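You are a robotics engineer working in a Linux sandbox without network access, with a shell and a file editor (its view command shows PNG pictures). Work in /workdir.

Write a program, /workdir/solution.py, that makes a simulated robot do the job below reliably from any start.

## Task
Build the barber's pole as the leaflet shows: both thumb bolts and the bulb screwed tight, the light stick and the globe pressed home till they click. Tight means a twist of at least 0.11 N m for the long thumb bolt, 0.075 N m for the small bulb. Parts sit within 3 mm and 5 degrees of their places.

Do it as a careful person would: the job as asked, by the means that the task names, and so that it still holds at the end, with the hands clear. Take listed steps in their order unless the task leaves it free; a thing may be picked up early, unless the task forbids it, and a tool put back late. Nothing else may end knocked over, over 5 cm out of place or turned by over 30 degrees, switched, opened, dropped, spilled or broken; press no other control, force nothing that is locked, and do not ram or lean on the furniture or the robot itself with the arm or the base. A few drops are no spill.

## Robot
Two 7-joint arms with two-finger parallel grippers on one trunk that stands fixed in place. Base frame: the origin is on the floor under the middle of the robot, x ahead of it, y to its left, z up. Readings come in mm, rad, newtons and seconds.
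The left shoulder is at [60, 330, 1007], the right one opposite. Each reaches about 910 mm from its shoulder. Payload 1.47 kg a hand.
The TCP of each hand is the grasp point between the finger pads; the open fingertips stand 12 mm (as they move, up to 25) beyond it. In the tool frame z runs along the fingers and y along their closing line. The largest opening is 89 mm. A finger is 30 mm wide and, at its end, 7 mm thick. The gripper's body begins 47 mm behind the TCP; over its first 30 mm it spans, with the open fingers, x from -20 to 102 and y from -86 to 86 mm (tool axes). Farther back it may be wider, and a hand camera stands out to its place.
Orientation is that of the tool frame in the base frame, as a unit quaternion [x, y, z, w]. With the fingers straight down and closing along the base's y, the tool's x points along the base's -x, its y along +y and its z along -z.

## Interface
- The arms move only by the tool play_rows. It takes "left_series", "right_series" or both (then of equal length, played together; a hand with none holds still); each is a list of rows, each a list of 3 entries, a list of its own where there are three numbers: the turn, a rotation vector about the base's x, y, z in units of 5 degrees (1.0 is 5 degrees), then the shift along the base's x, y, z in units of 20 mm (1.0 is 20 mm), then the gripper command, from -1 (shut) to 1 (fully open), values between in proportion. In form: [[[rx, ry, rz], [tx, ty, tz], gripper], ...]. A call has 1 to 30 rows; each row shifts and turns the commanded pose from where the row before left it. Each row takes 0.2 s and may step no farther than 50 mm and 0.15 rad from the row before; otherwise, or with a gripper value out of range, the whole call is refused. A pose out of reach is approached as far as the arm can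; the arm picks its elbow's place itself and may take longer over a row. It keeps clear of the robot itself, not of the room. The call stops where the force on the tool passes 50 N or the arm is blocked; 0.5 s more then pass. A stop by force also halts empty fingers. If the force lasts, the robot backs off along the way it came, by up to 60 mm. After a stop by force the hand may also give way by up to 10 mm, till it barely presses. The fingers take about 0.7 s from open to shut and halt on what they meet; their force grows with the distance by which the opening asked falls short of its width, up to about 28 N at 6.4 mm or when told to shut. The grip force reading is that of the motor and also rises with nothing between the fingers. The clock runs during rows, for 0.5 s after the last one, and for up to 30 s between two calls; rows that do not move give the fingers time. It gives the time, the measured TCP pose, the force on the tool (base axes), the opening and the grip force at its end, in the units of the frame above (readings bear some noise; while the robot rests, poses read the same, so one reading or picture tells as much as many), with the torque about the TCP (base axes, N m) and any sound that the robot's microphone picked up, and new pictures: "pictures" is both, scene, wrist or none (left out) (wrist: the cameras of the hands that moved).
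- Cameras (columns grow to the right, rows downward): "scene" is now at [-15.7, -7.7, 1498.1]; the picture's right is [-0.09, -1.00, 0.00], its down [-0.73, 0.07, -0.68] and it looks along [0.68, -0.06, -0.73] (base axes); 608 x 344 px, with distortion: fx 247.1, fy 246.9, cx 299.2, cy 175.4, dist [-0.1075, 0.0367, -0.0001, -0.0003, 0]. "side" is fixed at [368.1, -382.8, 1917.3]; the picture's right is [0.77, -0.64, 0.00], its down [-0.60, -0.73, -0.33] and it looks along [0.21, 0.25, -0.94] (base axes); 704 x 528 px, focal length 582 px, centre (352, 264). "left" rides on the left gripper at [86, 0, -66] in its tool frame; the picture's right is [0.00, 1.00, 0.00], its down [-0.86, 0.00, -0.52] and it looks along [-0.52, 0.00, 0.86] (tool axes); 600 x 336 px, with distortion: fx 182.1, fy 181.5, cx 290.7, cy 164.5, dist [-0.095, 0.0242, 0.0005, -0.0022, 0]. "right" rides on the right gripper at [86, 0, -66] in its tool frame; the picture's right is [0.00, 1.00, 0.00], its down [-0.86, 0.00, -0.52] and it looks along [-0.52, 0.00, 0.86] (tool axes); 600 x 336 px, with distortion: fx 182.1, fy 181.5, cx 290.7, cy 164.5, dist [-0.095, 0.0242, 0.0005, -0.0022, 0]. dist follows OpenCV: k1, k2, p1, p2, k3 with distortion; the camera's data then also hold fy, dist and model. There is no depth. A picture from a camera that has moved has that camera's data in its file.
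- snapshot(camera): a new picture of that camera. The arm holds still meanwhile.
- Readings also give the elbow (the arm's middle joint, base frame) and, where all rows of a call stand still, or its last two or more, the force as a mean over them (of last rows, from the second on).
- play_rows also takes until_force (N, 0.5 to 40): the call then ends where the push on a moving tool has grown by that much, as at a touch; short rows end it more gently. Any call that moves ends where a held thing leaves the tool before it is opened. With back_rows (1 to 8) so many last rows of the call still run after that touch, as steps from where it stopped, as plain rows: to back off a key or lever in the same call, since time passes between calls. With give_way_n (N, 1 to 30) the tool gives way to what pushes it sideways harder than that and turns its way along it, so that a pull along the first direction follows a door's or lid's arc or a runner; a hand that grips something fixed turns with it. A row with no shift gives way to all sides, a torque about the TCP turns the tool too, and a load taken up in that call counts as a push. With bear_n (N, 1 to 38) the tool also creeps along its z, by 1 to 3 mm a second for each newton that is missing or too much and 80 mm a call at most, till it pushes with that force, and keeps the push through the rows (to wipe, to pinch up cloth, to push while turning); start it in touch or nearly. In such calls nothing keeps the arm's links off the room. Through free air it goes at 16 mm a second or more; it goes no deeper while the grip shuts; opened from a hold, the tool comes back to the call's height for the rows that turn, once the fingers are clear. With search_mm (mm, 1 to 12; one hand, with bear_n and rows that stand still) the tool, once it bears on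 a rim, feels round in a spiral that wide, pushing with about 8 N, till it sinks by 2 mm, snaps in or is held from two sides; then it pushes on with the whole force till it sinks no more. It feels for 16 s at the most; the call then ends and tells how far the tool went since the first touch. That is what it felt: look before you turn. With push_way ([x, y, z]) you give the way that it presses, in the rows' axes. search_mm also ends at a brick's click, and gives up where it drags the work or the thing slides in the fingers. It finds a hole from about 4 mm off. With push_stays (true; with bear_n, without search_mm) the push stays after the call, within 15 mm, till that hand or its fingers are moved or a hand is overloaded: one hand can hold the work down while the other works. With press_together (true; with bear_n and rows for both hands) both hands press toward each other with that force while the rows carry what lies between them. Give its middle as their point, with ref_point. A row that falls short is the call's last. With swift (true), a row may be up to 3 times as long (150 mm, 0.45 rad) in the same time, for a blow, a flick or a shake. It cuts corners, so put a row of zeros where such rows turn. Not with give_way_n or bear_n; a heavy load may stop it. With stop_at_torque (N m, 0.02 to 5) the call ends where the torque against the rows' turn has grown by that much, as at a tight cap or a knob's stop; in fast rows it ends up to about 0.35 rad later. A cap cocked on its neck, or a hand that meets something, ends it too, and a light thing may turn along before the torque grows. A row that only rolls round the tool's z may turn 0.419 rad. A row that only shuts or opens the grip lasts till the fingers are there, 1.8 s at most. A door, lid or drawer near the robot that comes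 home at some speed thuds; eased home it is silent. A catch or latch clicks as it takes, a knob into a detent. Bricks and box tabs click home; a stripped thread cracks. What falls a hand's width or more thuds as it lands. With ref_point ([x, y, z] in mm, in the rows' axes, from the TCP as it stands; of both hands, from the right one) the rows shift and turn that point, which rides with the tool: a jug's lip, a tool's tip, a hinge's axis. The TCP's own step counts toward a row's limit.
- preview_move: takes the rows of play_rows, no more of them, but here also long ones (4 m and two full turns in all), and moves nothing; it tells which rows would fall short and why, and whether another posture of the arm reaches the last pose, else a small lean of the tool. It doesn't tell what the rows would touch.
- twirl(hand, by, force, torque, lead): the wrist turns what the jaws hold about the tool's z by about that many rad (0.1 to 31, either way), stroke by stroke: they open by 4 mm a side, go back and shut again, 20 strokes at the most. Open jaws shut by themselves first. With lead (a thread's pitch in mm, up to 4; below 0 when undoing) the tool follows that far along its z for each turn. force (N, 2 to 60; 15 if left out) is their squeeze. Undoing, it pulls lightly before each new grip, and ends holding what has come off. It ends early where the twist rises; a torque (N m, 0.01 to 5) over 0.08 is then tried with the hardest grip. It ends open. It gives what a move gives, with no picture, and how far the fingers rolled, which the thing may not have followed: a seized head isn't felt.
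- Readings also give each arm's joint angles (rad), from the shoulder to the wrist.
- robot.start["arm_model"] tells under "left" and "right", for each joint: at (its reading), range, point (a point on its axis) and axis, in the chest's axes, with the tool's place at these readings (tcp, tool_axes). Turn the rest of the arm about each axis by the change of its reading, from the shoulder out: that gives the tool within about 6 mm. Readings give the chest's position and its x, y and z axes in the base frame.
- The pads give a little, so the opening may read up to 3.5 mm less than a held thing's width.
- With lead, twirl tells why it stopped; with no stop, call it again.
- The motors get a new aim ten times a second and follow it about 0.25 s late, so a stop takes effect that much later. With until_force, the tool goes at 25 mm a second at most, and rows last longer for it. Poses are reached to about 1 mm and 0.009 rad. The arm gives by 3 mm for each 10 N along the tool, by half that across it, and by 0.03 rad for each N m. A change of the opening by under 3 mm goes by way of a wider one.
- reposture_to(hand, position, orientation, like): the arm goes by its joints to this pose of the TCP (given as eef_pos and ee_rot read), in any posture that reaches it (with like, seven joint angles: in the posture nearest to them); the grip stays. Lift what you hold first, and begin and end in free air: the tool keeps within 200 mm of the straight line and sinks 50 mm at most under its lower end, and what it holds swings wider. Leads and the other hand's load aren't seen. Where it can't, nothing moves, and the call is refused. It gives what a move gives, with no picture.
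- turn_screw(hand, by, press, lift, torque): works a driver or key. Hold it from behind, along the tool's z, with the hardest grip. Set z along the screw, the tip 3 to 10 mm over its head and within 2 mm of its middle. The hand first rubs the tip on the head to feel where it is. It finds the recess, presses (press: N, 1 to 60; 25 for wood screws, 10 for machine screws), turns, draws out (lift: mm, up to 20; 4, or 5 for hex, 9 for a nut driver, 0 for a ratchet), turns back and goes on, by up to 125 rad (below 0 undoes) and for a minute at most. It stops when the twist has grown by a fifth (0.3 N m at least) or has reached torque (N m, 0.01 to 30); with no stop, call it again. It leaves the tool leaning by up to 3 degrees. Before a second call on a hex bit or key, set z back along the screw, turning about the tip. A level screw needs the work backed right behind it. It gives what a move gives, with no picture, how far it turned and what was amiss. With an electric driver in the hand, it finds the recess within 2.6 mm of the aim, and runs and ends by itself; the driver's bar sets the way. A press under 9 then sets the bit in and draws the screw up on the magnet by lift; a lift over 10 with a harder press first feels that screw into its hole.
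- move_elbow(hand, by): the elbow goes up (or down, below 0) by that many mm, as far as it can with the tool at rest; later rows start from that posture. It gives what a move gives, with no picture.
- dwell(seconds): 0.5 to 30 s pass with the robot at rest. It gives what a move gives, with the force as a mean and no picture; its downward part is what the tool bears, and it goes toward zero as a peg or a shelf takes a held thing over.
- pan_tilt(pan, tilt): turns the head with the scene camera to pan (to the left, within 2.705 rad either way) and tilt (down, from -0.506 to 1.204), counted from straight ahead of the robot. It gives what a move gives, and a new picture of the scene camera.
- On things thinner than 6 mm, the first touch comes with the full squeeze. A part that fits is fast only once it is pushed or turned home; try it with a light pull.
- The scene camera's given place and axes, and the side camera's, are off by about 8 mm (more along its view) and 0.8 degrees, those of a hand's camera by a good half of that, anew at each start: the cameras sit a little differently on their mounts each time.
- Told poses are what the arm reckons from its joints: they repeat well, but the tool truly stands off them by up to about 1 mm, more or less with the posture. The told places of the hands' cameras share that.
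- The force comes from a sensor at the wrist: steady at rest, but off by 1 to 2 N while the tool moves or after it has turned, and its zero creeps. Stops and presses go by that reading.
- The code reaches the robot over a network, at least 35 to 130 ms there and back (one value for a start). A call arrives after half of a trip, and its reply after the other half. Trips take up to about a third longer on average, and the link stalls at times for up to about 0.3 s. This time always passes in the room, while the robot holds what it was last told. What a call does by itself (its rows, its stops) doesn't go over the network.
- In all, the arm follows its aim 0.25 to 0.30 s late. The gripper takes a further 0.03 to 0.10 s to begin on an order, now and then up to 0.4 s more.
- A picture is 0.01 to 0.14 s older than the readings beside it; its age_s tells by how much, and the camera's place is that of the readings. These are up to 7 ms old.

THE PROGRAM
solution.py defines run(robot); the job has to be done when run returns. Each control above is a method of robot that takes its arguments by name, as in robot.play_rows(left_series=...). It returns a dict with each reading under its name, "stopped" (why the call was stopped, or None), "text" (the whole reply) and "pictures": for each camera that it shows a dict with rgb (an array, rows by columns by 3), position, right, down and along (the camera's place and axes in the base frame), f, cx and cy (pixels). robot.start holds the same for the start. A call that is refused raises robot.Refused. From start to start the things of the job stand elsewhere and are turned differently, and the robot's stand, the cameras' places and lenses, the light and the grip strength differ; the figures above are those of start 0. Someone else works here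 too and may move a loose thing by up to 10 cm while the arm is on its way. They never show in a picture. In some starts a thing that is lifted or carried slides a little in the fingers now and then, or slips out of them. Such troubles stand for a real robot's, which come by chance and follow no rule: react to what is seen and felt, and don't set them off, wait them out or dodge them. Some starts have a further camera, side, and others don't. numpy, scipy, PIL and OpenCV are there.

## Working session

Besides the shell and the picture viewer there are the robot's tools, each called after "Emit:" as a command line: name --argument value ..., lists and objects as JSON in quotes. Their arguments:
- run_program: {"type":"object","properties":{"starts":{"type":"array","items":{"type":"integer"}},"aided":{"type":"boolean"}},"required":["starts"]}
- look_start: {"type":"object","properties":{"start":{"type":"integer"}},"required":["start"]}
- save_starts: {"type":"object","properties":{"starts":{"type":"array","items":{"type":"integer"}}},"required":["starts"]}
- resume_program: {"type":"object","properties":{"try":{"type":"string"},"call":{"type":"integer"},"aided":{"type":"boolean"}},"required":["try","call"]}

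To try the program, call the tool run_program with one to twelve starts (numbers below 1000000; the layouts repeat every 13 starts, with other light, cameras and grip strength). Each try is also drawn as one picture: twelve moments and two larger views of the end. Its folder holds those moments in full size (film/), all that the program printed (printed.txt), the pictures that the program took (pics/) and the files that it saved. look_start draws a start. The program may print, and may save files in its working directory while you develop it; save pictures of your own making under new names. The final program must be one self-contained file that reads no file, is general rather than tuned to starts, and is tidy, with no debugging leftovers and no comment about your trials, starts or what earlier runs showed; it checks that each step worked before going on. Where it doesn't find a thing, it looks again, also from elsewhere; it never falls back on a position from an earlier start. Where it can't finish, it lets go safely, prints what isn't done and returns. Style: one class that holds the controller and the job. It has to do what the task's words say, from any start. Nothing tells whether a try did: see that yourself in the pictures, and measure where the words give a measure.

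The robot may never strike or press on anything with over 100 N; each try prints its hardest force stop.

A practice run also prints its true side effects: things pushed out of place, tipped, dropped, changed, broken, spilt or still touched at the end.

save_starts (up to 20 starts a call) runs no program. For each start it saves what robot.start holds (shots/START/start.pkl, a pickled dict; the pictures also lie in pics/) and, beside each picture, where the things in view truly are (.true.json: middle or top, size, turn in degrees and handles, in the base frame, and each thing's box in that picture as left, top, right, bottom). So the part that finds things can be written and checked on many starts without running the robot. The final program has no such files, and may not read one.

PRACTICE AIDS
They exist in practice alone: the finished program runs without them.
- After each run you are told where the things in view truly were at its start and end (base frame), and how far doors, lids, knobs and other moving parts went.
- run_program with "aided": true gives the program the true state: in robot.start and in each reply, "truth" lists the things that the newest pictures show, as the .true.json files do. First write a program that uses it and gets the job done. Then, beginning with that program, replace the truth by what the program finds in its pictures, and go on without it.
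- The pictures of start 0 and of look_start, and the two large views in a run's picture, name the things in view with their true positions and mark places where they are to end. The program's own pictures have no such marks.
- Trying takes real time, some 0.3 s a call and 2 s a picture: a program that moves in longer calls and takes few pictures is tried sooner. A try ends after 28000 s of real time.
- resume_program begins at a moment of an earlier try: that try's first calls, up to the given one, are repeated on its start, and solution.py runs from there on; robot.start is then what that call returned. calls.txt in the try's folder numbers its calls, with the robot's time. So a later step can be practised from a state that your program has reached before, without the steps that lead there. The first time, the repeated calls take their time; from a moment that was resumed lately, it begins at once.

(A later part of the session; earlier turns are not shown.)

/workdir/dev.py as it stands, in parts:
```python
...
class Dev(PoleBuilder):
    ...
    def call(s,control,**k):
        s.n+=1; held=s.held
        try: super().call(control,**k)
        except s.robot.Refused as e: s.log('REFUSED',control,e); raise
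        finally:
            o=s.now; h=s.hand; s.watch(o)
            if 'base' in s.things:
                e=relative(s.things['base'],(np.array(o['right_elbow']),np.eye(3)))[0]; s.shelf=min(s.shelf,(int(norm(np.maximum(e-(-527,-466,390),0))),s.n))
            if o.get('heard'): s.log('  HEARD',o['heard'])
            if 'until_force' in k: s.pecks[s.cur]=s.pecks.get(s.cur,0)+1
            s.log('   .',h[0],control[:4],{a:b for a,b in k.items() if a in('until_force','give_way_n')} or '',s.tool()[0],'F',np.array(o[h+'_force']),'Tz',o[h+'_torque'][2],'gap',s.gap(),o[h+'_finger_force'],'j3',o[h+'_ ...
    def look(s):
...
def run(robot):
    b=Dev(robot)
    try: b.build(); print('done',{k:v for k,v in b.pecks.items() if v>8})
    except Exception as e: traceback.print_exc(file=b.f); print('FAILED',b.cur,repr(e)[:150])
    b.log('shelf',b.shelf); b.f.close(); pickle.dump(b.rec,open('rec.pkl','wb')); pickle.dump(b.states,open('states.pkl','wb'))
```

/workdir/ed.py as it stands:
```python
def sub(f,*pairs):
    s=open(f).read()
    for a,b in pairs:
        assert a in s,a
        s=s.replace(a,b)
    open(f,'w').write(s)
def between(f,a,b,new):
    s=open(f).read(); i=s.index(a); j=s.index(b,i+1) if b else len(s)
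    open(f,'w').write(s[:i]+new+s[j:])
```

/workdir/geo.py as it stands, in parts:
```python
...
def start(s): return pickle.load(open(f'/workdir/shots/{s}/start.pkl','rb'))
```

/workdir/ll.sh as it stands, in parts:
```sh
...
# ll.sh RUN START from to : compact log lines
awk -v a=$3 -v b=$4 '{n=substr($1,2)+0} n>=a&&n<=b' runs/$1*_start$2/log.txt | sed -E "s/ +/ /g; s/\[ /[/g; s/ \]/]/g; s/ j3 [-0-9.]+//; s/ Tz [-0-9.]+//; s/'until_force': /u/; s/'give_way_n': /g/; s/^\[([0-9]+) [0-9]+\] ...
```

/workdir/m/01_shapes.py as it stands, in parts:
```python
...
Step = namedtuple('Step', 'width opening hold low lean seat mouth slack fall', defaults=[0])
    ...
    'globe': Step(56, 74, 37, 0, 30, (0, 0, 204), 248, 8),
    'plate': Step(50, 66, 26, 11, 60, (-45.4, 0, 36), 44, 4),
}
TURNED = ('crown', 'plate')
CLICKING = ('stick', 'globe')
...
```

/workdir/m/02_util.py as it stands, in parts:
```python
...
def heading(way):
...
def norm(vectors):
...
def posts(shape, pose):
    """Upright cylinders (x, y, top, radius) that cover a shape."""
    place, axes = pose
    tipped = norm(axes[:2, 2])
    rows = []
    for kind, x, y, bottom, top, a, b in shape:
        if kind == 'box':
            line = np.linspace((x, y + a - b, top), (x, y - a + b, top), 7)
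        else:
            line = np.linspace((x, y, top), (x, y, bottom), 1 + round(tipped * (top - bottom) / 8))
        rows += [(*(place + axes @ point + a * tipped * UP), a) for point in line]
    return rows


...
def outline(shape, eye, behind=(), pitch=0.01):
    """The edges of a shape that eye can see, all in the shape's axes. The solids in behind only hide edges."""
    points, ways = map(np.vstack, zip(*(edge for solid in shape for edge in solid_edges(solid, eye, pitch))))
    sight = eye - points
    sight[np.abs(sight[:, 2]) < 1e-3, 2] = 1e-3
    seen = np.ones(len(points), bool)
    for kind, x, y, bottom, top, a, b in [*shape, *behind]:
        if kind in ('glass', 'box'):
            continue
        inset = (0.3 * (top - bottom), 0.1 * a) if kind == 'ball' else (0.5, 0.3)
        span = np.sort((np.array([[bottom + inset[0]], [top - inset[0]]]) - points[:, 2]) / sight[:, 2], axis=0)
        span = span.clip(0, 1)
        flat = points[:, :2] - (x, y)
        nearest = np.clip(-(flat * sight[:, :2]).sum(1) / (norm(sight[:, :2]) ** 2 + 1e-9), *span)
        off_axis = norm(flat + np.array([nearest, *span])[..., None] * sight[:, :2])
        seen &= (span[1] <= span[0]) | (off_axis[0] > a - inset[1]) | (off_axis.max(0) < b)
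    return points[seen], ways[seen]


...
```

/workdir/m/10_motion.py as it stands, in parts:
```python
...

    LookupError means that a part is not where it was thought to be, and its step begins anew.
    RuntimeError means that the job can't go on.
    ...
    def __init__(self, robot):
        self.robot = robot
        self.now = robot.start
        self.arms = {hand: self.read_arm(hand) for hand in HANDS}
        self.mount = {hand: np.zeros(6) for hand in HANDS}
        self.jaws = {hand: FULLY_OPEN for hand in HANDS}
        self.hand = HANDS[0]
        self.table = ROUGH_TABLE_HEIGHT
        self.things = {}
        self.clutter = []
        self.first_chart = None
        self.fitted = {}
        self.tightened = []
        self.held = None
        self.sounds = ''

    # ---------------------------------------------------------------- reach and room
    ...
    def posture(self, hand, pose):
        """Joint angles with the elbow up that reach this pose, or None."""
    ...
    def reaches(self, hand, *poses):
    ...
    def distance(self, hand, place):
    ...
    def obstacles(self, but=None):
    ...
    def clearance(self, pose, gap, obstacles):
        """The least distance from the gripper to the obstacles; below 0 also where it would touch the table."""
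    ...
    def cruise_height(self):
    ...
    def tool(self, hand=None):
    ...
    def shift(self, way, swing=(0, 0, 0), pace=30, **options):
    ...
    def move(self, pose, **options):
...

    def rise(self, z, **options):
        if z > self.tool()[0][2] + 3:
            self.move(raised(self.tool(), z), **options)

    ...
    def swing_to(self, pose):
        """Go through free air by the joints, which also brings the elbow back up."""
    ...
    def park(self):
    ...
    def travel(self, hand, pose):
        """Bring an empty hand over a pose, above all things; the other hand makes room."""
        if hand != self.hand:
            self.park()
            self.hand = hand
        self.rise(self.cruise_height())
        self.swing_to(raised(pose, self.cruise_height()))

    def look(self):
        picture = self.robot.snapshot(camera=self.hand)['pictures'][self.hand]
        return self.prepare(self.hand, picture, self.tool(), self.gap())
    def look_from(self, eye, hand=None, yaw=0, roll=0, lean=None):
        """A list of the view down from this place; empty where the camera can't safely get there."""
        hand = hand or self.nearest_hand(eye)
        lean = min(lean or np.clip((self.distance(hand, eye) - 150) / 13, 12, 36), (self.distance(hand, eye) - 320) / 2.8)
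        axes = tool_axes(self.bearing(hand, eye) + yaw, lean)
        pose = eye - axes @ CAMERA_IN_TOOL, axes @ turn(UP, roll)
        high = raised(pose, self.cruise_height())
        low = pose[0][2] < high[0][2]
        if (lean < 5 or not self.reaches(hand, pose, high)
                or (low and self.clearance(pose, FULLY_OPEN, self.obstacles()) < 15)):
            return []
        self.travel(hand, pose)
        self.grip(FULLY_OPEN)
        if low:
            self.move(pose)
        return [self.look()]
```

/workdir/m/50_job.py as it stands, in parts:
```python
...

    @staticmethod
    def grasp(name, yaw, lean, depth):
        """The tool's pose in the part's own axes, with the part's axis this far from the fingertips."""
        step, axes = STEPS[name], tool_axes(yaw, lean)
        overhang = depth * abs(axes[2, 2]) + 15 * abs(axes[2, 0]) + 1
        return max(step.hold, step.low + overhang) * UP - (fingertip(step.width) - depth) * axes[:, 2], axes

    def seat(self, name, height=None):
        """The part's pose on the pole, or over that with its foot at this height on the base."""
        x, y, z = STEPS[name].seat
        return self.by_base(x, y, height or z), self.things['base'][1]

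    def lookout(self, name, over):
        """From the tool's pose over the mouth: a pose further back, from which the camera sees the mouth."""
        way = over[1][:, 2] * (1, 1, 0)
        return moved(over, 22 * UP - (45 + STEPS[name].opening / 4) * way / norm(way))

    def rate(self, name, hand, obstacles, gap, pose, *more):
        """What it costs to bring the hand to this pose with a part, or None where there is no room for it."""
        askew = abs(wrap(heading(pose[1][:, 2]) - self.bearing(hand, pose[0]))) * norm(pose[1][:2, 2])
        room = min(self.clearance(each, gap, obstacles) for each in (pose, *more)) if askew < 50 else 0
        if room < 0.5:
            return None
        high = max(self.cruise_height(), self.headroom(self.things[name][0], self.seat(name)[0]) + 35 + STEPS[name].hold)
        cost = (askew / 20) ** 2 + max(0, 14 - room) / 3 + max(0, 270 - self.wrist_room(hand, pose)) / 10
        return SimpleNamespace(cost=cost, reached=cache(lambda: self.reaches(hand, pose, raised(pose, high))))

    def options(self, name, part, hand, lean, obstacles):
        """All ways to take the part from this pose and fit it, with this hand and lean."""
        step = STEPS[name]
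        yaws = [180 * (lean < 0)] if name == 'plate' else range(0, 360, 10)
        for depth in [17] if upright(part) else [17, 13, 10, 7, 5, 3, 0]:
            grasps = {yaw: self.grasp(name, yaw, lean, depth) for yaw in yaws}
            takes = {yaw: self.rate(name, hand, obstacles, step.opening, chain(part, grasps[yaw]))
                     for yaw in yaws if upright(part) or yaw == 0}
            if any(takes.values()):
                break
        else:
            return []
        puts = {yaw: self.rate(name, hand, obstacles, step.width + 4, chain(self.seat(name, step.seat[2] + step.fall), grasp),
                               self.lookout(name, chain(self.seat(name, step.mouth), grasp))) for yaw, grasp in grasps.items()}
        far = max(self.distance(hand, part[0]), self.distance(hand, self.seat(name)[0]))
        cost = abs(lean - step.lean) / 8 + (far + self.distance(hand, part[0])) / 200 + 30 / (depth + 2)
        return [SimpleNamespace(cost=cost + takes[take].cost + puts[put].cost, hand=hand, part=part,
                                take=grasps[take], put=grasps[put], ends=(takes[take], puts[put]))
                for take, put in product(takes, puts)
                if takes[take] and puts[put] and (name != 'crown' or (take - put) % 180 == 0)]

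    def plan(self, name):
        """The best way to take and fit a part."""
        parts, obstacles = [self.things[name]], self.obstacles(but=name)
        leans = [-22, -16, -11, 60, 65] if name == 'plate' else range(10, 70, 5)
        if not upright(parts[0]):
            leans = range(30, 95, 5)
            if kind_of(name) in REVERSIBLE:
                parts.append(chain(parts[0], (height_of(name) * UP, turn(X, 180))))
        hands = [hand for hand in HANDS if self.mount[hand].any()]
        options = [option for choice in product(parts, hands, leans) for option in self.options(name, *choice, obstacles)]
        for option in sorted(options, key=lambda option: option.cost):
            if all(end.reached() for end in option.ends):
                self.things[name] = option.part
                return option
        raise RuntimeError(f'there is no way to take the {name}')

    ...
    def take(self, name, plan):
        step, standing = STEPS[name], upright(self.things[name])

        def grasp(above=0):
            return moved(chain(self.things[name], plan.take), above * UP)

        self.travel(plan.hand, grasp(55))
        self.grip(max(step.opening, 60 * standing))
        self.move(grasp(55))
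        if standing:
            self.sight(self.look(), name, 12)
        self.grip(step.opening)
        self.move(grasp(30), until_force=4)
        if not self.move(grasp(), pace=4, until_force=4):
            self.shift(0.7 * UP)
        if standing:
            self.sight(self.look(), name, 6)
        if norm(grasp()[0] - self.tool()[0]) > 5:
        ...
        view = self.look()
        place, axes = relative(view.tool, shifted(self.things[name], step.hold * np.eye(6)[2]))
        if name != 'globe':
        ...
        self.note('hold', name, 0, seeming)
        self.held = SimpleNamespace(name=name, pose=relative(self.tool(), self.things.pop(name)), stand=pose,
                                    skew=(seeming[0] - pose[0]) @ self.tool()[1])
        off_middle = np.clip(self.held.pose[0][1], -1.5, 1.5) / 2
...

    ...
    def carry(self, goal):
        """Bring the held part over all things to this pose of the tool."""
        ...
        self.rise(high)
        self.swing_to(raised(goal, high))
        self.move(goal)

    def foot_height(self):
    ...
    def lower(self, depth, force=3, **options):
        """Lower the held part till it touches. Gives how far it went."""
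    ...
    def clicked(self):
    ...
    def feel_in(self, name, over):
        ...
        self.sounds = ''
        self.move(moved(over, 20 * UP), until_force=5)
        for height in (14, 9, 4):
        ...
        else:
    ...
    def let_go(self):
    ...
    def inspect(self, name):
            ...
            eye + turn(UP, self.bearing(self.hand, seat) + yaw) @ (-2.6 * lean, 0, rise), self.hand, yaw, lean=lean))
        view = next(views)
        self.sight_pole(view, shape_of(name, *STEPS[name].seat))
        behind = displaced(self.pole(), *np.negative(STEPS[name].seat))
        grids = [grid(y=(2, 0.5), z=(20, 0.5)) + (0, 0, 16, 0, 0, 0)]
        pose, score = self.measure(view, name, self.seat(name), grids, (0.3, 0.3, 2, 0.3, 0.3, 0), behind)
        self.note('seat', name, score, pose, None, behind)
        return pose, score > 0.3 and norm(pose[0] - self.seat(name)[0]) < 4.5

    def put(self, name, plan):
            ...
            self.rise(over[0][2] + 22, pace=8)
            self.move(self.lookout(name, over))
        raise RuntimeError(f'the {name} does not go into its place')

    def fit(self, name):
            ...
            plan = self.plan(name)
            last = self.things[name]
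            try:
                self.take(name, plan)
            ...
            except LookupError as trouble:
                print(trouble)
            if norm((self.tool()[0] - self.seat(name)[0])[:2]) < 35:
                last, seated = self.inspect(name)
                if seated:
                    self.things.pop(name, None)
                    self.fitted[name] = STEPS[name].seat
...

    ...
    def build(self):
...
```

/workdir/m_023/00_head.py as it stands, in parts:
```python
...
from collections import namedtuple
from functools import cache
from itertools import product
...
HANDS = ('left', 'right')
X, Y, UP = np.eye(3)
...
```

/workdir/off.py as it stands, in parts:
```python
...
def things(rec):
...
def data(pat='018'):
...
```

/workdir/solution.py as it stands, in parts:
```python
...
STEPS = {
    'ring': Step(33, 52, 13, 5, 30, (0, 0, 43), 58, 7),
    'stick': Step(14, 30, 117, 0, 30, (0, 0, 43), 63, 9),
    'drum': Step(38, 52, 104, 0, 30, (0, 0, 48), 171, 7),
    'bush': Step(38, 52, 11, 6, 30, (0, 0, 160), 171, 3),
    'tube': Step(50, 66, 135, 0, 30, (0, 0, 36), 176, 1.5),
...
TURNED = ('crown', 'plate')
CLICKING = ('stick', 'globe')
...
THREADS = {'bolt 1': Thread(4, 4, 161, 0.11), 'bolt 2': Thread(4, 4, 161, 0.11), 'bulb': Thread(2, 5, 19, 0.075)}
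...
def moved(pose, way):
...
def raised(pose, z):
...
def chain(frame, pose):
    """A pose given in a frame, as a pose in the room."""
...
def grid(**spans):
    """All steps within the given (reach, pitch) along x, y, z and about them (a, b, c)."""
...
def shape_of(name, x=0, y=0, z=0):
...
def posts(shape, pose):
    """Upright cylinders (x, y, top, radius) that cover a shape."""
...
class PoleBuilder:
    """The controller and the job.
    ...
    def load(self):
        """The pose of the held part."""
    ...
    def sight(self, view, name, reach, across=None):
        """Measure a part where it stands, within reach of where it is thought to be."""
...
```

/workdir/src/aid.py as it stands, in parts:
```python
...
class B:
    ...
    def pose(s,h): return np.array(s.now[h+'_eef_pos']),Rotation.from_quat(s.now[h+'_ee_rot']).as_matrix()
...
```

```bash
cd /workdir; grep -v -E '   \. |WATCH' runs/024_start43/log.txt | awk '{n=substr($1,2)+0} n>=200&&n<=340' | sed -E 's/ +/ /g' | cut -c1-150; cat nv.py; cat t5.py
```

```text
[202 314] hold tube 0.46 [ 480.4 -437.1 937.6] tilt [-0.2 0. ] yaw -74.8 T[-2.4 -0.9 -0.6] y-73 t0
[202 314] pole base 0.53 [ 540. -451.6 739.5] tilt [0. 0.] yaw -44.8 T[-3. -1.4 0.5] y-45 t0
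[202 314] mouth base 0.00 [ 539.1 -451.4 739.5] tilt [0. 0.] yaw -44.8 T[-2.1 -1.6 0.5] y-45 t0
[229 350] walls tube 0.48 [ 538.9 -451.7 778.5] tilt [ 0.5 -0.1] yaw -74.8 T[-1.9 -0.3 -2.5] y-72 t0
[236 358] pole base 0.57 [ 539.3 -452.1 739.5] tilt [0. 0.] yaw -44.8 T[-2.3 -0.9 0.5] y-45 t0
[236 358] seat tube dz -5.5 0.40 [ 542.1 -452.3 770. ] tilt [-0.7 0.7] yaw -44.9 T[-5.1 0.3 6. ] y-72 t0
[248 370] examine tube 0.35 [ 540.9 -451.9 770. ] tilt [-0.7 0.7] yaw -44.9 T[-3.9 -0.1 6. ] y-72 t0
[248 370] mid [ 540. -451. 845.] az 133 tilt 1.0
[268 387] scan rack 0.43 [ 278.1 -534.7 739.5] [0. 0. 1.] yaw -40 2nd 0.10 19.4s
[268 387] scan tube 0.04 [ 715.6 -205.2 764.5] [0.6 0.8 0. ] yaw 54 T[-178.6 -246.8 11.5] y-72 t0 2nd 0.03 19.2s
[285 431] scan rack 0.41 [ 278.1 -534.7 739.5] [0. 0. 1.] yaw -40 2nd 0.08 17.1s
[285 431] scan tube 0.11 [ 274.1 -656.7 764.5] [0.6 0.8 0. ] yaw 50 T[262.9 204.7 11.5] y-72 t0 2nd 0.09 15.2s
[296 471] examine tube 0.09 [ 279. -658.4 764.5] tilt [36.7 44. ] yaw 50.1 T[258. 206.4 11.5] y-72 t0
[296 471] mid [ 327.1 -600.8 764.5] az 50 tilt 90.0
[308 484] examine tube 0.11 [ 312.1 -627.8 764.5] tilt [33.8 46.2] yaw 53.8 T[224.9 175.8 11.5] y-72 t0
[308 484] mid [ 356.4 -567.3 764.5] az 54 tilt 90.0
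[308 484] PLAN tube right lean 30 take -16 put 30 1.6s clutter 80
[313 494] sight tube 0.36 [ 538.8 -455.5 770. ] tilt [-0.7 0.7] yaw -44.9 T[-1.8 3.5 6. ] y-72 t0
[316 498] sight tube 0.30 [ 538.2 -454.2 770. ] tilt [-0.7 0.7] yaw -44.9 T[-1.2 2.2 6. ] y-72 t0
[318 499] sight tube 0.30 [ 538.4 -451.9 770. ] tilt [-0.7 0.6] yaw -44.9 T[-1.4 -1.1 6. ] y-72 t0
[318 499] hold tube 0.00 [ 538.1 -451.6 769.4] tilt [-0.7 0.6] yaw -44.9 T[-1.1 -1.4 6.6] y-72 t0
[323 504] hold tube 0.32 [ 476.5 -435.4 934.6] tilt [ 0.2 -0. ] yaw -44.9 T[-0.5 0.4 -0.6] y-71 t1
[323 504] pole base 0.54 [ 538.9 -451.9 739.5] tilt [0. 0.] yaw -44.9 T[-1.9 -1.1 0.5] y-45 t0
[323 504] mouth base 0.00 [ 538.6 -451.5 739.5] tilt [0. 0.] yaw -44.8 T[-1.6 -1.5 0.5] y-45 t0
[336 527] pole base 0.57 [ 538.7 -452.3 739.5] tilt [0. 0.] yaw -44.8 T[-1.7 -0.7 0.5] y-45 t0
[336 527] seat tube dz -0.4 0.38 [ 540.7 -452.2 775.1] tilt [-1. 0.1] yaw -44.8 T[-3.7 0.2 0.9] y-71 t0
[336 527] PLAN collar right lean 55 take 25 put 30 1.5s clutter 80
from off import *
# nv.py RUN regex [size]
im=[]; n=int(sys.argv[3]) if len(sys.argv)>3 else 300
for d,rec in load(sys.argv[1]):
    for r in rec:
        for tag,name,score,pose,shape,behind in r['notes']:
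            t=f"{d.split('start')[1]}:{r['label']} {tag} {score:.2f}"
            if re.search(sys.argv[2],t):
                b=blank(); b.mount[r['hand']]=r['mount']; im.append(draw(b,mkview(b,r),shape,pose,n,behind,text=t))
sheet(im[:(1800//n)*(1500//n)],1800//n)
from off import *
S=pickle.load(open('shots/5/start.pkl','rb'))
for s,b0,rec,T in data():
    if len(sys.argv)>1 and s not in sys.argv[1:]: continue
    b=PoleBuilder(SimpleNamespace(start=S)); b.mount=b0.mount
    b.things['base']=tpose([t for t in T if t['name']=='pole base'][0]); b.things['rack']=rackpose(T)
    for n in TINTS:
        if n in NAMES: b.things[n]=tpose([t for t in T if t['name']==NAMES[n]][0])
    for name, spot in RACKED.items(): b.things[name]=chain(b.things['rack'],(np.array(spot),np.eye(3)))
    b.clutter=[(*b.by_base(-40+x,570+y,0)[:2],910,20) for x in(-50,-25,0,25,50) for y in(-50,0,50)]
    o=s; t0=time.time()
    for n in STEPS:
        try:
            r=b.plan(n); ob=b.obstacles(n); g=chain(b.things[n],r.take); p=chain(b.seat(n,STEPS[n].seat[2]+STEPS[n].fall),r.put)
            o+=f" |{n[:3]} {r.hand[0]}{np.degrees(np.arcsin(r.put[1][2,0])):.0f} {wrap(heading(g[1][:,2])-b.bearing(r.hand,g[0])):.0f},{wrap(heading(p[1][:,2])-b.bearing(r.hand,p[0])):.0f} c{min(99,b.clearance(g,STEPS[n].opening,ob)):.0f},{b.clearance(p,STEPS[n].width+5,ob):.0f}"
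        except RuntimeError as e: o+=f' |{n} NONE'
        b.things.pop(n); b.fitted[n]=STEPS[n].seat
    print(re.sub(r' \|(?!col|pla|\w+( \d)? NONE)[^|]*(?= \|)','',o),'%.0fs'%(time.time()-t0))
```

```bash
cd /workdir; ls runs | tr '\n' ' '; echo; grep -H MOVED runs/*/log.txt | python3 -c "
import sys,re,numpy as np
for l in sys.stdin:
    m=re.findall(r'\[([^\]]*)\]',l)
    a,b,t=[np.array(x.split(),float) for x in m[1:4]]
    if np.linalg.norm((a-b)[:2])>15 and abs(a[2]-b[2])<2: print(l.split('/')[1],m[0],l.split('MOVED')[1].split('[')[0],a,b,'tcp',t,int(np.linalg.norm(t-a)))
"
```

```text
018_start13 018_start14 018_start15 018_start16 018_start17 018_start18 018_start19 018_start20 018_start21 018_start22 018_start23 018_start24 018_start25 019_start5 020_start5 021_start26 021_start27 021_start28 021_start29 021_start30 021_start32 021_start33 021_start34 022_start30 023_start32 023_start35 023_start36 023_start37 023_start38 023_start39 023_start40 023_start41 023_start42 023_start43 024_start43 
021_start28 350 514  pole crown  [730. 160. 759.] [789. 165. 759.] tcp [715.2 161.2 825.9] 68
023_start42 351 514  pole crown  [712. 172. 759.] [669. 182. 759.] tcp [707.8 171.2 850.7] 91
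023_start42 353 516  pole crown  [655. 185. 759.] [627. 191. 759.] tcp [ 707.1  171.4 1004.5] 251
```

```bash
cd /workdir; cat > e1.py <<'EOF'
from ed import *
f='m/50_job.py'
between(f,"    def lookout(","    def rate(",'''    @staticmethod
    def lookout(name, over):
        """From the tool's pose over the mouth: a pose from which the camera sees the mouth past the part."""
        way = over[1][:, 2] * (1, 1, 0)
        back = 45 + STEPS[name].opening / 4 if over[1][2, 0] > 0 else 0
        return moved(over, 22 * UP - back * way / norm(way))

    def hangs_free(self, name, grasp):
        """Whether the part keeps clear of the pole between the lookout and the mouth."""
        mouth = self.seat(name, STEPS[name].mouth)
        over, pole = chain(mouth, grasp), np.array(posts(self.pole(), self.things['base']))
        way = np.linspace(mouth[0], mouth[0] + self.lookout(name, over)[0] - over[0], 8)
        tall = pole[pole[:, 2] > mouth[0][2] + 15]
        return (norm(way[:, None, :2] - tall[:, :2]) - tall[:, 3]).min(initial=99) > shape_of(name)[0][5] + 7

''')
sub(f,("""                               self.lookout(name, chain(self.seat(name, step.mouth), grasp))) for yaw, grasp in grasps.items()}
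""","""                               self.lookout(name, chain(self.seat(name, step.mouth), grasp)))
                for yaw, grasp in grasps.items() if self.hangs_free(name, grasp)}
"""),
("cost = (askew / 20) ** 2 + max(0, 14 - room) / 3 +","cost = (askew / 20) ** 2 + max(0, 14 - room) / 3 + max(0, 3 - room) * 3 +"),
("""        self.move(grasp(55))
""","""        self.approach(grasp(55))
"""),
("""    @staticmethod
    def freedom(name):
        \"\"\"The steps of a held part that the camera can tell; it sees the plate only edge on.\"\"\"
        return np.array([1, name != 'plate', name != 'plate', 0, 0, name in TURNED])
""","""    def freedom(self, name):
        \"\"\"The steps of a held part that the camera can tell; from a far leaning tool it sees the plate edge on.\"\"\"
        broad = name != 'plate' or self.tool()[1][2, 0] < 0
        return np.array([1, broad, broad, 0, 0, name in TURNED])
"""),
("""        self.swing_to(raised(goal, high))
        self.move(goal)
""","""        self.swing_to(raised(goal, high))
        self.approach(goal)
"""),
("""        view = next(views)
""","""        view = next(views, None) or self.look()
"""),
("grids = [grid(y=(2, 0.5), z=(20, 0.5)) + (0, 0, 16, 0, 0, 0)]","grids = [grid(y=(2, 0.5), z=(20, 0.5)) + (0, 0, 18, 0, 0, 0)]"),
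("return pose, score > 0.3 and norm(pose[0] - self.seat(name)[0]) < 4.5","return pose, score > 0.3 and pose[0][2] - self.seat(name)[0][2] < 4.5"),
("""            self.move(self.lookout(name, over))
        raise RuntimeError(f'the {name} does not go into its place')
""","""            self.approach(self.lookout(name, over))
        raise LookupError(f'the {name} does not go into its place')

    def put_back(self):
        \"\"\"Set what is held down where it came from.\"\"\"
        if self.held:
            with suppress(LookupError):
                self.carry(moved(self.held.taken_at, 90 * UP))
                self.lower(90)
                self.let_go()
"""),
("stand=pose,\n                                    skew=","stand=pose,\n                                    taken_at=self.tool(), skew="),
("""        self.sounds = ''
        self.move(moved(over, 20""","""        self.move(moved(over, 20"""),
("""            last = self.things[name]
            try:""","""            last, self.sounds = self.things[name], ''
            try:"""),
("""                print(trouble)
""","""                print(trouble)
                self.put_back()
            if self.held:
                break
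"""),
("                if seated:\n","                if seated and (name not in CLICKING or self.clicked()):\n"),
("""        self.park()

    def note(self, *a): pass


def run(robot):
    PoleBuilder(robot).build()""","""
    def run(self):
        try:
            self.build()
        except (RuntimeError, LookupError, self.robot.Refused) as trouble:
            steps = [f'fit the {name}' for name in STEPS if name not in self.fitted]
            steps += [f'tighten the {name}' for name in THREADS if name not in self.tightened]
            print(f'Stopped: {trouble}. Not done:', ', '.join(steps))
            self.put_back()
            if self.held:
                self.lower(300)
                self.let_go()
        self.park()

    def note(self, *a): pass


def run(robot):
    PoleBuilder(robot).run()"""))
sub('m/00_head.py',("from functools","from contextlib import suppress\nfrom functools"))
sub('m/10_motion.py',("    def rise(","""    def approach(self, pose):
        \"\"\"Come to a pose among the things, ready to stop at a touch.\"\"\"
        if not self.move(pose, until_force=8) or norm(self.tool()[0] - pose[0]) > 10:
            self.shift(20 * UP)
            raise LookupError('the way is not free')

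    def rise("""),
("""        if low:
            self.move(pose)""","""        if low:
            self.move(pose, until_force=8)"""),
("LookupError means that a part is not where it was thought to be, and its step begins anew.","LookupError means that a thing is not where it was thought to be, and the step begins anew."))
sub('dev.py',("""    try: b.build(); print('done',{k:v for k,v in b.pecks.items() if v>8})""","""    try: b.run(); print('end',{k:v for k,v in b.pecks.items() if v>12})"""),
("('STOP '+o['stopped'][:30 if 'until_force' in k else 150])","('STOP' if 'until_force' in k else 'HARD '+o['stopped'][:150])"))
EOF
python3 e1.py; cat m/*.py dev.py > solution.py; python3 t5.py 2>&1 | cut -c1-200
```

```text
13 |col l60 -4,3 c50,3 |pla r-16 8,-22 c10,7 36s
14 |col l60 -4,0 c73,3 |pla r-16 -19,-26 c10,7 42s
15 |col r60 -3,2 c90,3 |pla r-16 -16,-30 c10,7 36s
16 |col l55 5,-3 c58,3 |pla r-16 -11,-30 c10,7 37s
17 |col r60 -1,-1 c80,3 |pla r-11 -10,-34 c10,3 20s
18 |col l60 44,-3 c29,3 |pla r60 0,-30 c9,7 41s
19 |col l60 1,3 c99,3 |pla r-22 -2,-22 c10,7 40s
20 |col l60 2,0 c99,3 |pla r-16 -5,-26 c10,7 39s
21 |col l60 1,3 c28,3 |pla l60 45,35 c9,7 36s
22 |col l60 41,-3 c29,3 |pla r-16 -13,-30 c10,7 34s
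23 |col l60 -0,-3 c79,3 |pla r60 -44,-30 c9,7 33s
24 |col r60 -4,2 c41,3 |pla r-16 -36,-30 c10,7 44s
25 |col l60 -3,0 c82,3 |pla l60 17,32 c9,7 43s
```

```bash
cd /workdir; cat > e2.py <<'EOF'
from ed import *
sub('m/01_shapes.py',("Step(50, 66, 26, 11, 60,","Step(50, 66, 26, 11, -16,"),
("TURNED = ","LEANS = {'collar': (60, 65), 'plate': (-22, -16, -11, 60, 65)}\nTURNED = "))
sub('m/50_job.py',("leans = [-22, -16, -11, 60, 65] if name == 'plate' else range(10, 70, 5)","leans = LEANS.get(name, range(10, 70, 5))"))
EOF
python3 e2.py; cat m/*.py dev.py > solution.py; sed -i 's/        try:$/        try:\n            if n not in os.environ.get("P",n).split(","): raise KeyError/; s/        except RuntimeError as e/        except KeyError: pass\n        except RuntimeError as e/; 1a import os' t5.py; P=collar,plate python3 t5.py 2>&1 | cut -c1-200
```

```text
13 |col l60 -4,3 c50,3 |pla r-16 8,-22 c10,7 0s
14 |col l60 -4,0 c73,3 |pla r-16 -19,-26 c10,7 0s
15 |col r60 -3,2 c90,3 |pla r-16 -16,-30 c10,7 1s
16 |col l60 45,-3 c39,3 |pla r-16 -11,-30 c10,7 1s
17 |col r60 -1,-1 c80,3 |pla r-11 -10,-34 c10,3 0s
18 |col l60 44,-3 c29,3 |pla r60 0,-30 c9,7 1s
19 |col l60 1,3 c99,3 |pla r-22 -2,-22 c10,7 0s
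20 |col l60 2,0 c99,3 |pla r-16 -5,-26 c10,7 0s
21 |col l60 1,3 c28,3 |pla r-16 -10,-22 c10,7 0s
22 |col l60 41,-3 c29,3 |pla r-16 -13,-30 c10,7 0s
23 |col l60 -0,-3 c79,3 |pla r-22 -44,-30 c10,7 0s
24 |col r60 -4,2 c41,3 |pla r-16 -36,-30 c10,7 1s
25 |col l60 -3,0 c82,3 |pla r-16 -34,-26 c10,7 0s
```

```bash
cd /workdir; sed -i "s/'plate': (-22, -16, -11, 60, 65)/'plate': (-34, -28, -22, -16, -11, 60, 65)/" m/01_shapes.py; cat m/*.py dev.py > solution.py; P=plate python3 t5.py 18 2>&1 | cut -c1-200; grep -n "^WATCH" solution.py; grep -h "PLAN plate" runs/02[13]*/log.txt; ls runs/023_start42
```

```text
18 |pla r60 0,-30 c9,7 0s
1253:WATCH=False; DROPS=False
[598 914] PLAN plate right lean 60 take -5 put 0 0.0s clutter 68
[609 904] PLAN plate right lean 60 take -0 put 0 0.1s clutter 67
[594 906] PLAN plate right lean 16 take -0 put -0 0.1s clutter 69
calls.txt
film
film.png
log.txt
pics
printed.txt
rec.pkl
solution.py
states.pkl
```

```bash
cd /workdir; cat > t11.py <<'EOF'
exec(open('t5.py').read().split("    o=s;")[0].replace("for s,b0,rec,T in data():","for s,b0,rec,T in data():")+"""
    for n in list(STEPS)[:-1]: b.things.pop(n); b.fitted[n]=STEPS[n].seat
    print(s,b.things['plate'][0],heading(b.things['plate'][1][:,0]),b.things['base'][0])
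    ob=b.obstacles('plate')
    for h in HANDS:
      for l in (-34,-28,-22,-16,-11):
        g=b.grasp('plate',180,l,17); t=chain(b.things['plate'],g); p=chain(b.seat('plate'),g)
        print(h,l,round(b.distance(h,t[0])),round(b.clearance(t,66,ob),1),b.reaches(h,t),b.reaches(h,raised(t,b.cruise_height())),b.reaches(h,raised(t,1000)),round(b.clearance(p,54,ob),1),b.reaches(h,p),b.cruise_height())
""")
EOF
python3 t11.py 18; grep -A60 "PLAN plate" runs/023_start42/log.txt | sed -E 's/ +/ /g; s/ j3 [-0-9.]+//; s/ Tz [-0-9.]+//' | grep -v "\. r" | cut -c1-150
```

```text
18 [ 659.68 -228.84  749.  ] 9.999999999999998 [700.  10. 740.]
left -34 818 9.2 False False False 6.3 True 1089.0
left -28 818 9.5 False False False 6.3 True 1089.0
left -22 818 9.9 False False False 6.3 True 1089.0
left -16 819 10.2 False False False 6.5 True 1089.0
left -11 819 10.3 False False False 3.0 True 1089.0
right -34 605 9.2 True False False 6.3 True 1089.0
right -28 606 9.5 True False False 6.3 True 1089.0
right -22 606 9.9 True False False 6.3 True 1089.0
right -16 607 10.2 True False True 6.5 True 1089.0
right -11 607 10.3 True False True 3.0 True 1089.0
[594 906] PLAN plate right lean 16 take -0 put -0 0.1s clutter 69
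[599 915] sight plate 0.59 [ 666.3 -205. 749. ] tilt [0. 0.] yaw -0.2 T[ 1.7 -2. 0. ] y0 t0
[602 918] sight plate 0.55 [ 667.7 -206.2 749. ] tilt [0. 0.] yaw 6.4 T[ 0.3 -0.8 0. ] y0 t0
[604 920] sight plate 0.34 [ 665.9 -206. 749. ] tilt [0. 0.] yaw 7.5 T[ 2.1 -0. 0. ] y0 t0
[604 920] hold plate 0.00 [ 665.5 -206. 749. ] tilt [0. 0.] yaw 7.5 T[2.5 0. 0. ] y0 t0
[609 929] hold plate 0.39 [589.6 12.9 803.5] tilt [-0.1 0. ] yaw 3.2 T[4.4 0.1 0.5] y0 t0
[609 929] pole base 0.11 [697.7 11.7 739.1] tilt [0. 0.] yaw 2.5 T[ 2.3 -1.7 0.9] y-1 t0
[609 929] mouth base 0.00 [698.7 11.2 739.1] tilt [0. 0.] yaw 3.1 T[ 1.3 -1.2 0.9] y-1 t0
[651 975] pole base 0.40 [700.7 10.9 739.1] tilt [0. 0.] yaw -1.4 T[-0.7 -0.9 0.9] y-1 t0
```

```bash
cd /workdir; cat >> t11.py <<'EOF'
for l in (-16,-22):
  g=b.grasp('plate',180,l,17); t=chain(b.things['plate'],g)
  for z in (800,950,1000,1020,1040,1060,1080): print(l,z,np.round(b.posture('right',raised(t,z)),2) if b.reaches('right',raised(t,z)) else None)
print(b.arms['right'].low,b.arms['right'].high)
EOF
python3 t11.py 18 | tail -15; python3 nv.py 023_start42 'plate' 400
```

```text
-16 800 [ 0.46  0.54 -0.3   1.94  0.34  0.42  2.89]
-16 950 [ 0.63  0.32 -0.51  1.82  0.23  0.77  2.99]
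-16 1000 [ 0.7   0.28 -0.6   1.73  0.21  0.9   3.  ]
-16 1020 None
-16 1040 None
-16 1060 None
-16 1080 None
-22 800 [ 0.49  0.53 -0.3   2.02  0.48  0.25  2.78]
-22 950 [ 0.63  0.26 -0.49  1.94  0.21  0.6   2.99]
-22 1000 None
-22 1020 None
-22 1040 None
-22 1060 None
-22 1080 None
[-3.   -1.   -0.6   0.72 -1.9  -1.63 -3.  ] [3.   2.03 0.6  3.13 1.9  3.   3.  ]
```

View /workdir/v/a.png

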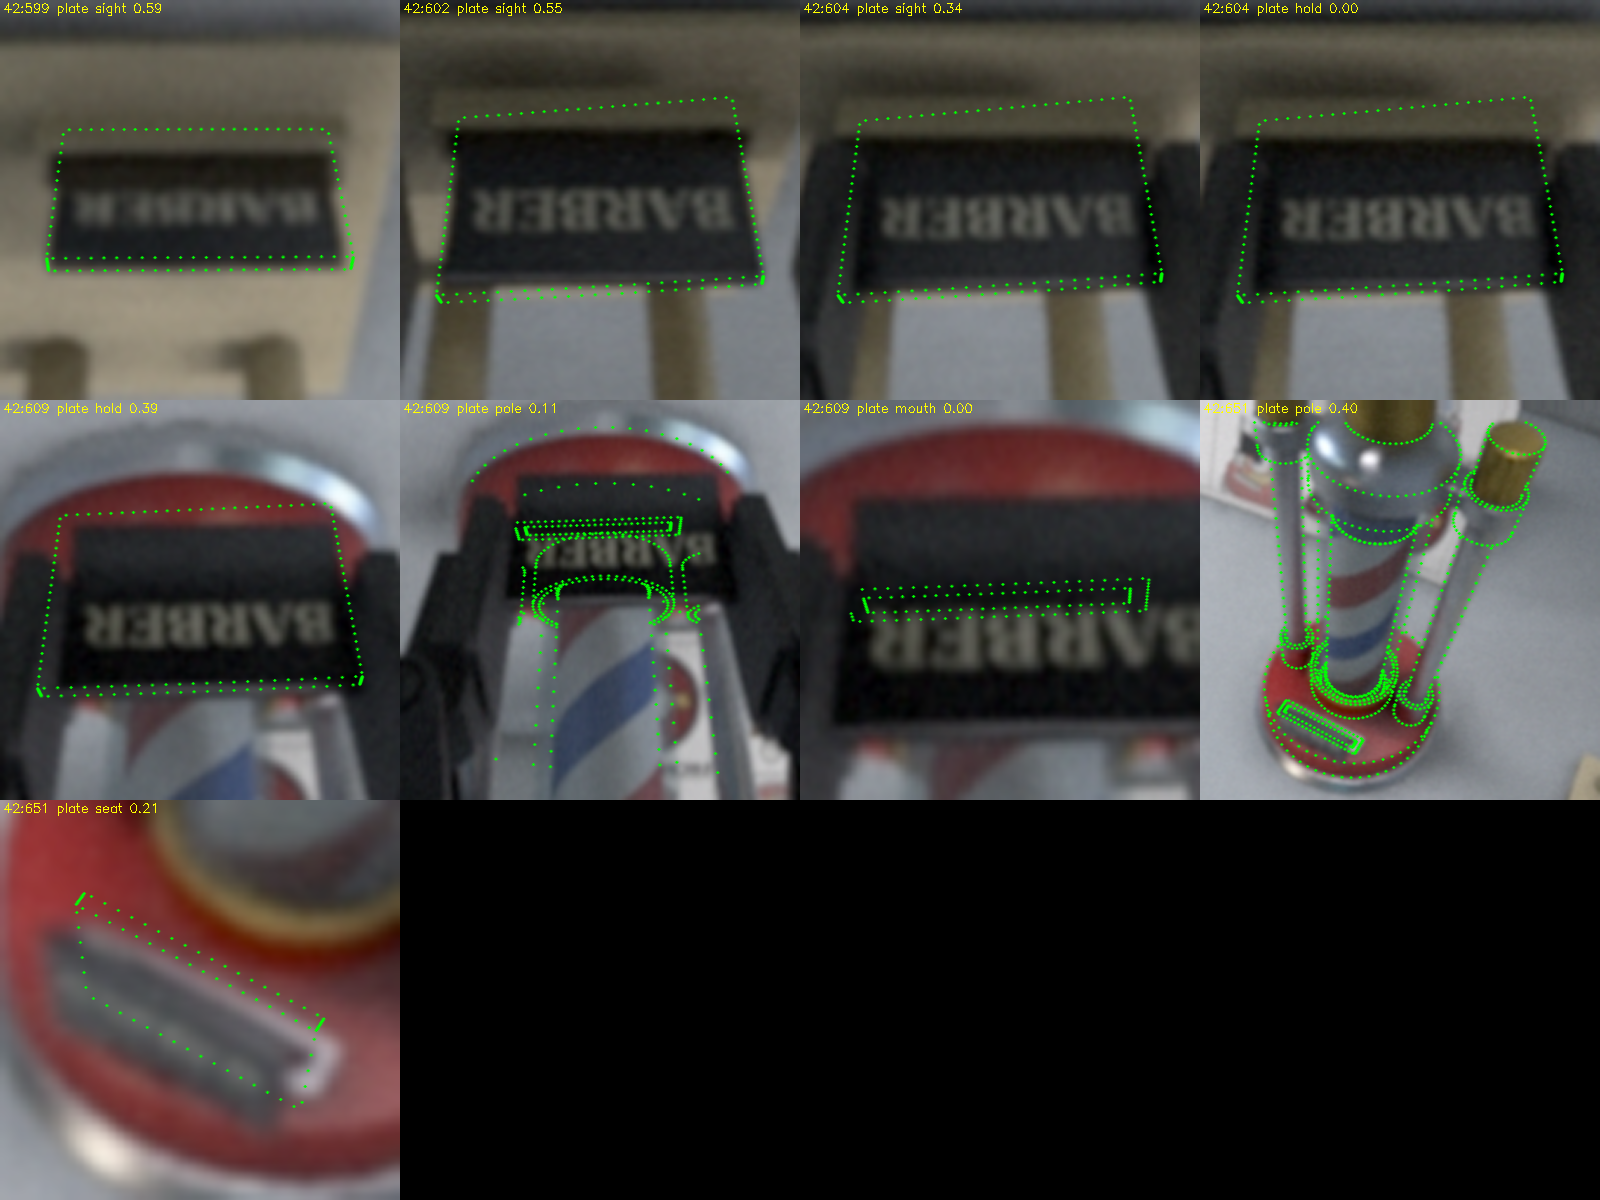

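```bash
cd /workdir; cat > e3.py <<'EOF'
from ed import *
sub('m/02_util.py',("    sight[np.abs(sight[:, 2]) < 1e-3, 2] = 1e-3\n","    sight[np.abs(sight) < 1e-3] = 1e-3\n"),
("""        if kind in ('glass', 'box'):
""","""        if kind == 'box':
            corners = np.array([[(x - a, y - b, bottom)], [(x + a, y + b, top)]]) + [[[0.3]], [[-0.3]]]
            enters, leaves = np.sort((corners - points) / sight, axis=0).clip(0, 1)
            seen &= enters.max(1) >= leaves.min(1)
        if kind in ('glass', 'box'):
"""))
EOF
python3 e3.py; cat m/*.py dev.py > solution.py; cat off.py t8.py; python3 -c "
import pickle;S=pickle.load(open('shots/5/start.pkl','rb'));print(S['arm_model']['right']['range'])"
```

```text
import glob,time,sys
from rv import *
exec(compile(''.join(open(f).read() for f in sorted(glob.glob('m/*.py'))),'main','exec'))
np.set_printoptions(precision=2,suppress=True,linewidth=200)
def blank():
    b=PoleBuilder.__new__(PoleBuilder); b.mount={h:np.zeros(6) for h in HANDS}; return b
def mkview(b,r,margin=3):
    v=b.prepare(r['hand'],r['pic'],r['pose'],r['gap']); v.rgb=r['pic']['rgb'].astype('float32'); v.label=r['label']; v.tool=r['pose']; return v
def things(rec):
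    T={}
    for r in rec[:9]:
        for t in r['truth']: T.setdefault((t['name'],round(t['centre'][0]/9),round(t['centre'][1]/9)),t)
    T=list(T.values())
    if not any(t['name']=='pole base' for t in T): T.append(dict(name='pole base',centre=[700,[t for t in T if t['name']=='pop screen'][0]['centre'][1]-536,769],yaw=-90,foot_top_z=[740,798]))
    return T
def tpose(t): return np.r_[t['centre'][:2],t['foot_top_z'][0]].astype(float),turn(UP,t['yaw']+90)
def draw(b,v,shape,pose,n=360,behind=(),rad=None,text=''):
    P,_,_=b.visible(v,shape,pose,behind); u=b.project(v,pose[0]+P@pose[1].T) if len(P) else np.array([[300.,168]]); c=(u.min(0)+u.max(0))/2; rad=rad or int(np.ptp(u,axis=0).max()/2+10)
    i=cv2.getRectSubPix(v.rgb[:,:,::-1].copy(),(2*rad,2*rad),tuple(map(float,c))); i=cv2.resize((255*(i.clip(0,255)/255.)**.75).astype('uint8'),(n,n),interpolation=cv2.INTER_CUBIC)
    for q in (u-c)*n/2/rad+(n-1)/2: cv2.circle(i,tuple((q*16).round().astype(int)),14,(0,255,0),-1,cv2.LINE_AA,4)
    cv2.putText(i,text,(3,12),0,.42,(0,255,255))
    return i
def rims(items,shape,behind=()):
    """items: (b,view,pose)"""
    G={}
    for b,v,pose in items:
        P,U,N,W=b.edge_marks(v,shape,pose,behind)
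        if not len(P): continue
        eye=(b.camera(v)[0]-pose[0])@pose[1]; f=lambda Q:b.project(v,pose[0]+Q@pose[1].T)
        for i,s in enumerate(shape):
            for j,(Q,T) in enumerate(solid_edges(s,eye,.01)):
                k=norm(P[:,None]-Q).min(1)<1e-6
                if not k.any(): continue
                out=(P[k]-(s[1],s[2],0))*(1,1,0)
                if s[0]=='box': out=out-np.outer(out@T[0],T[0])
                out/=norm(out)[:,None]; u=f(P[k])
                G.setdefault((i,min(j,2+bool(s[6])) if s[0]!='box' else j),[]).append(np.c_[((U[k]-u)*N[k]).sum(1),((f(P[k]+out)-u)*N[k]).sum(1),((f(P[k]+UP)-u)*N[k]).sum(1),W[k]])
    for (i,j),g in sorted(G.items()):
        g=np.vstack(g); x=np.zeros(2); r=0
        for _ in range(8):
            w=g[:,3]/np.sqrt(1+((g[:,0]-g[:,1:3]@x)/.6)**2); A=g[:,1:3]*w[:,None]; x=np.linalg.solve(A.T@A+np.eye(2)*.5,A.T@(g[:,0]*w))
            w1=g[:,3]**2/(1+((g[:,0]-g[:,1]*r)/.6)**2); r=(w1*g[:,0]*g[:,1]).sum()/(w1*g[:,1]**2).sum()
        print('  ',shape[i],j,'n',len(g),'dr,dz',x,'dr %.2f w %.2f mad %.2f'%(r,g[:,3].mean(),np.median(np.abs(g[:,0]-g[:,1:3]@x))))
NAMES={'ring':'drive ring','stick':'light stick','drum':'striped drum','bush':'top bush','tube':'clear tube','collar':'brass collar','pillar':'hollow pillar','crown':'pole crown','bolt':'long thumb bolt','bulb':'small bulb','globe':'white globe','plate':'name plate'}
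def data(pat='018'):
    M=pickle.load(open('mounts.pkl','rb'))
    for d,rec in load(pat):
        b=blank(); b.base={}
        for h in HANDS:
            if (d[-2:],h) in M: b.mount[h],b.base[h]=M[d[-2:],h]
        yield d[-2:],b,rec,things(rec)
BASE=SHAPES['base']
def rackpose(T):
    P=[t for t in T if t['name'] in('hollow pillar','long thumb bolt')]; A=tpose(P[0])[1]
    return np.r_[np.mean([t['centre'][:2] for t in P],0),740]-33*A[:,0],A
from off import *
# replay of in-hand measurement against truth: t8.py RUNS [name regex]
E={};im=[]
for d,rec in load(sys.argv[1]):
  b=blank(); b.things={}; b.note=lambda *a:setattr(b,'nt',a)
  last=None
  for r in rec:
    for tag,name,score,pose,shape,behind in r['notes']:
        n=name.split()[0]
        if len(sys.argv)>2 and not re.search(sys.argv[2],name): continue
        if tag=='sight' and r['gap']>STEPS[name].width+4: last=pose
        if tag=='hold':
            b.mount[r['hand']]=r['mount']; v=mkview(b,r); b.tool=lambda:r['pose']
            T=[t for t in r['truth'] if t['name']==NAMES[n]]
            if not T: continue
            t=min(T,key=lambda t:norm(t['centre'][:2]-pose[0][:2]))
            L=turn(UP,heading(r['pose'][1][:,1])+90); tc=(t['centre']-r['pose'][0])@L
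            if last is not None:
                b.things[name]=last; last=None; t0=tc
                b.things[name]=moved(b.things[name],-relative(v.tool,b.things[name])[0][1]*v.tool[1][:,1])
                try: p=b.sight(v,name,1,0) if name=='plate' else b.sight(v,name,2)
                except LookupError: p=b.nt[3]
                q,_=b.measure(v,name,p,[grid()],b.freedom(name)*(1,1,2,0,0,0))
                s0=b.nt[2]; b.held=SimpleNamespace(name=name,pose=relative(b.tool(),p),skew=(q[0]-p[0])@b.tool()[1])
                e0=(t['centre']-chain(b.load(),(height_of(n)/2*UP,UP))[0])@L
            else:
                b.check_hold(v); p=b.load()
                e=(t['centre']-chain(p,(height_of(n)/2*UP,UP))[0])@L
                tx=f"{d.split('start')[1]}:{r['label']}"
                E.setdefault(n,[]).append((tx,e0,e,tc-t0,s0,b.nt[2],t['tilt'],np.degrees(p[1][:,2]@L)[:2],norm(b.held.skew),r['hand'],b.held.pose[0][1]))
                if (abs(e)>(2.2,2.8,3)).any(): im.append(draw(b,v,SHAPES[n],b.nt[3],300,text=tx))
np.set_printoptions(precision=1)
for n,l in E.items():
    e0,e=(np.array([x[k] for x in l]) for k in(1,2))
    print(n,len(l),'shut',e0.mean(0),e0.std(0),'aim',e.mean(0),e.std(0),'sc %.2f %.2f'%(min(x[4] for x in l),min(x[5] for x in l)),'skew %.1f'%max(x[8] for x in l))
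    for x in l:
        if (abs(x[2])>(2.2,2.8,3)).any() or norm(x[3])>2.5 or x[6]>1: print('    ',x[0],'err',x[2],'slid',x[3],'sc %.2f'%x[5],'tilt',x[6],x[7])
for h in HANDS: y=[x[10] for l in E.values() for x in l if x[9]==h]; print(h,'y in hand %.2f %.2f'%(np.mean(y),np.std(y)))
if im: sheet(im[:18],6)
[[-3.05433, 3.05433], [-2.02458, 2.05949], [-3.05433, 3.05433], [-0.05236, 3.15905], [-3.05433, 3.05433], [-1.65806, 3.10669], [-3.05433, 3.05433]]
```

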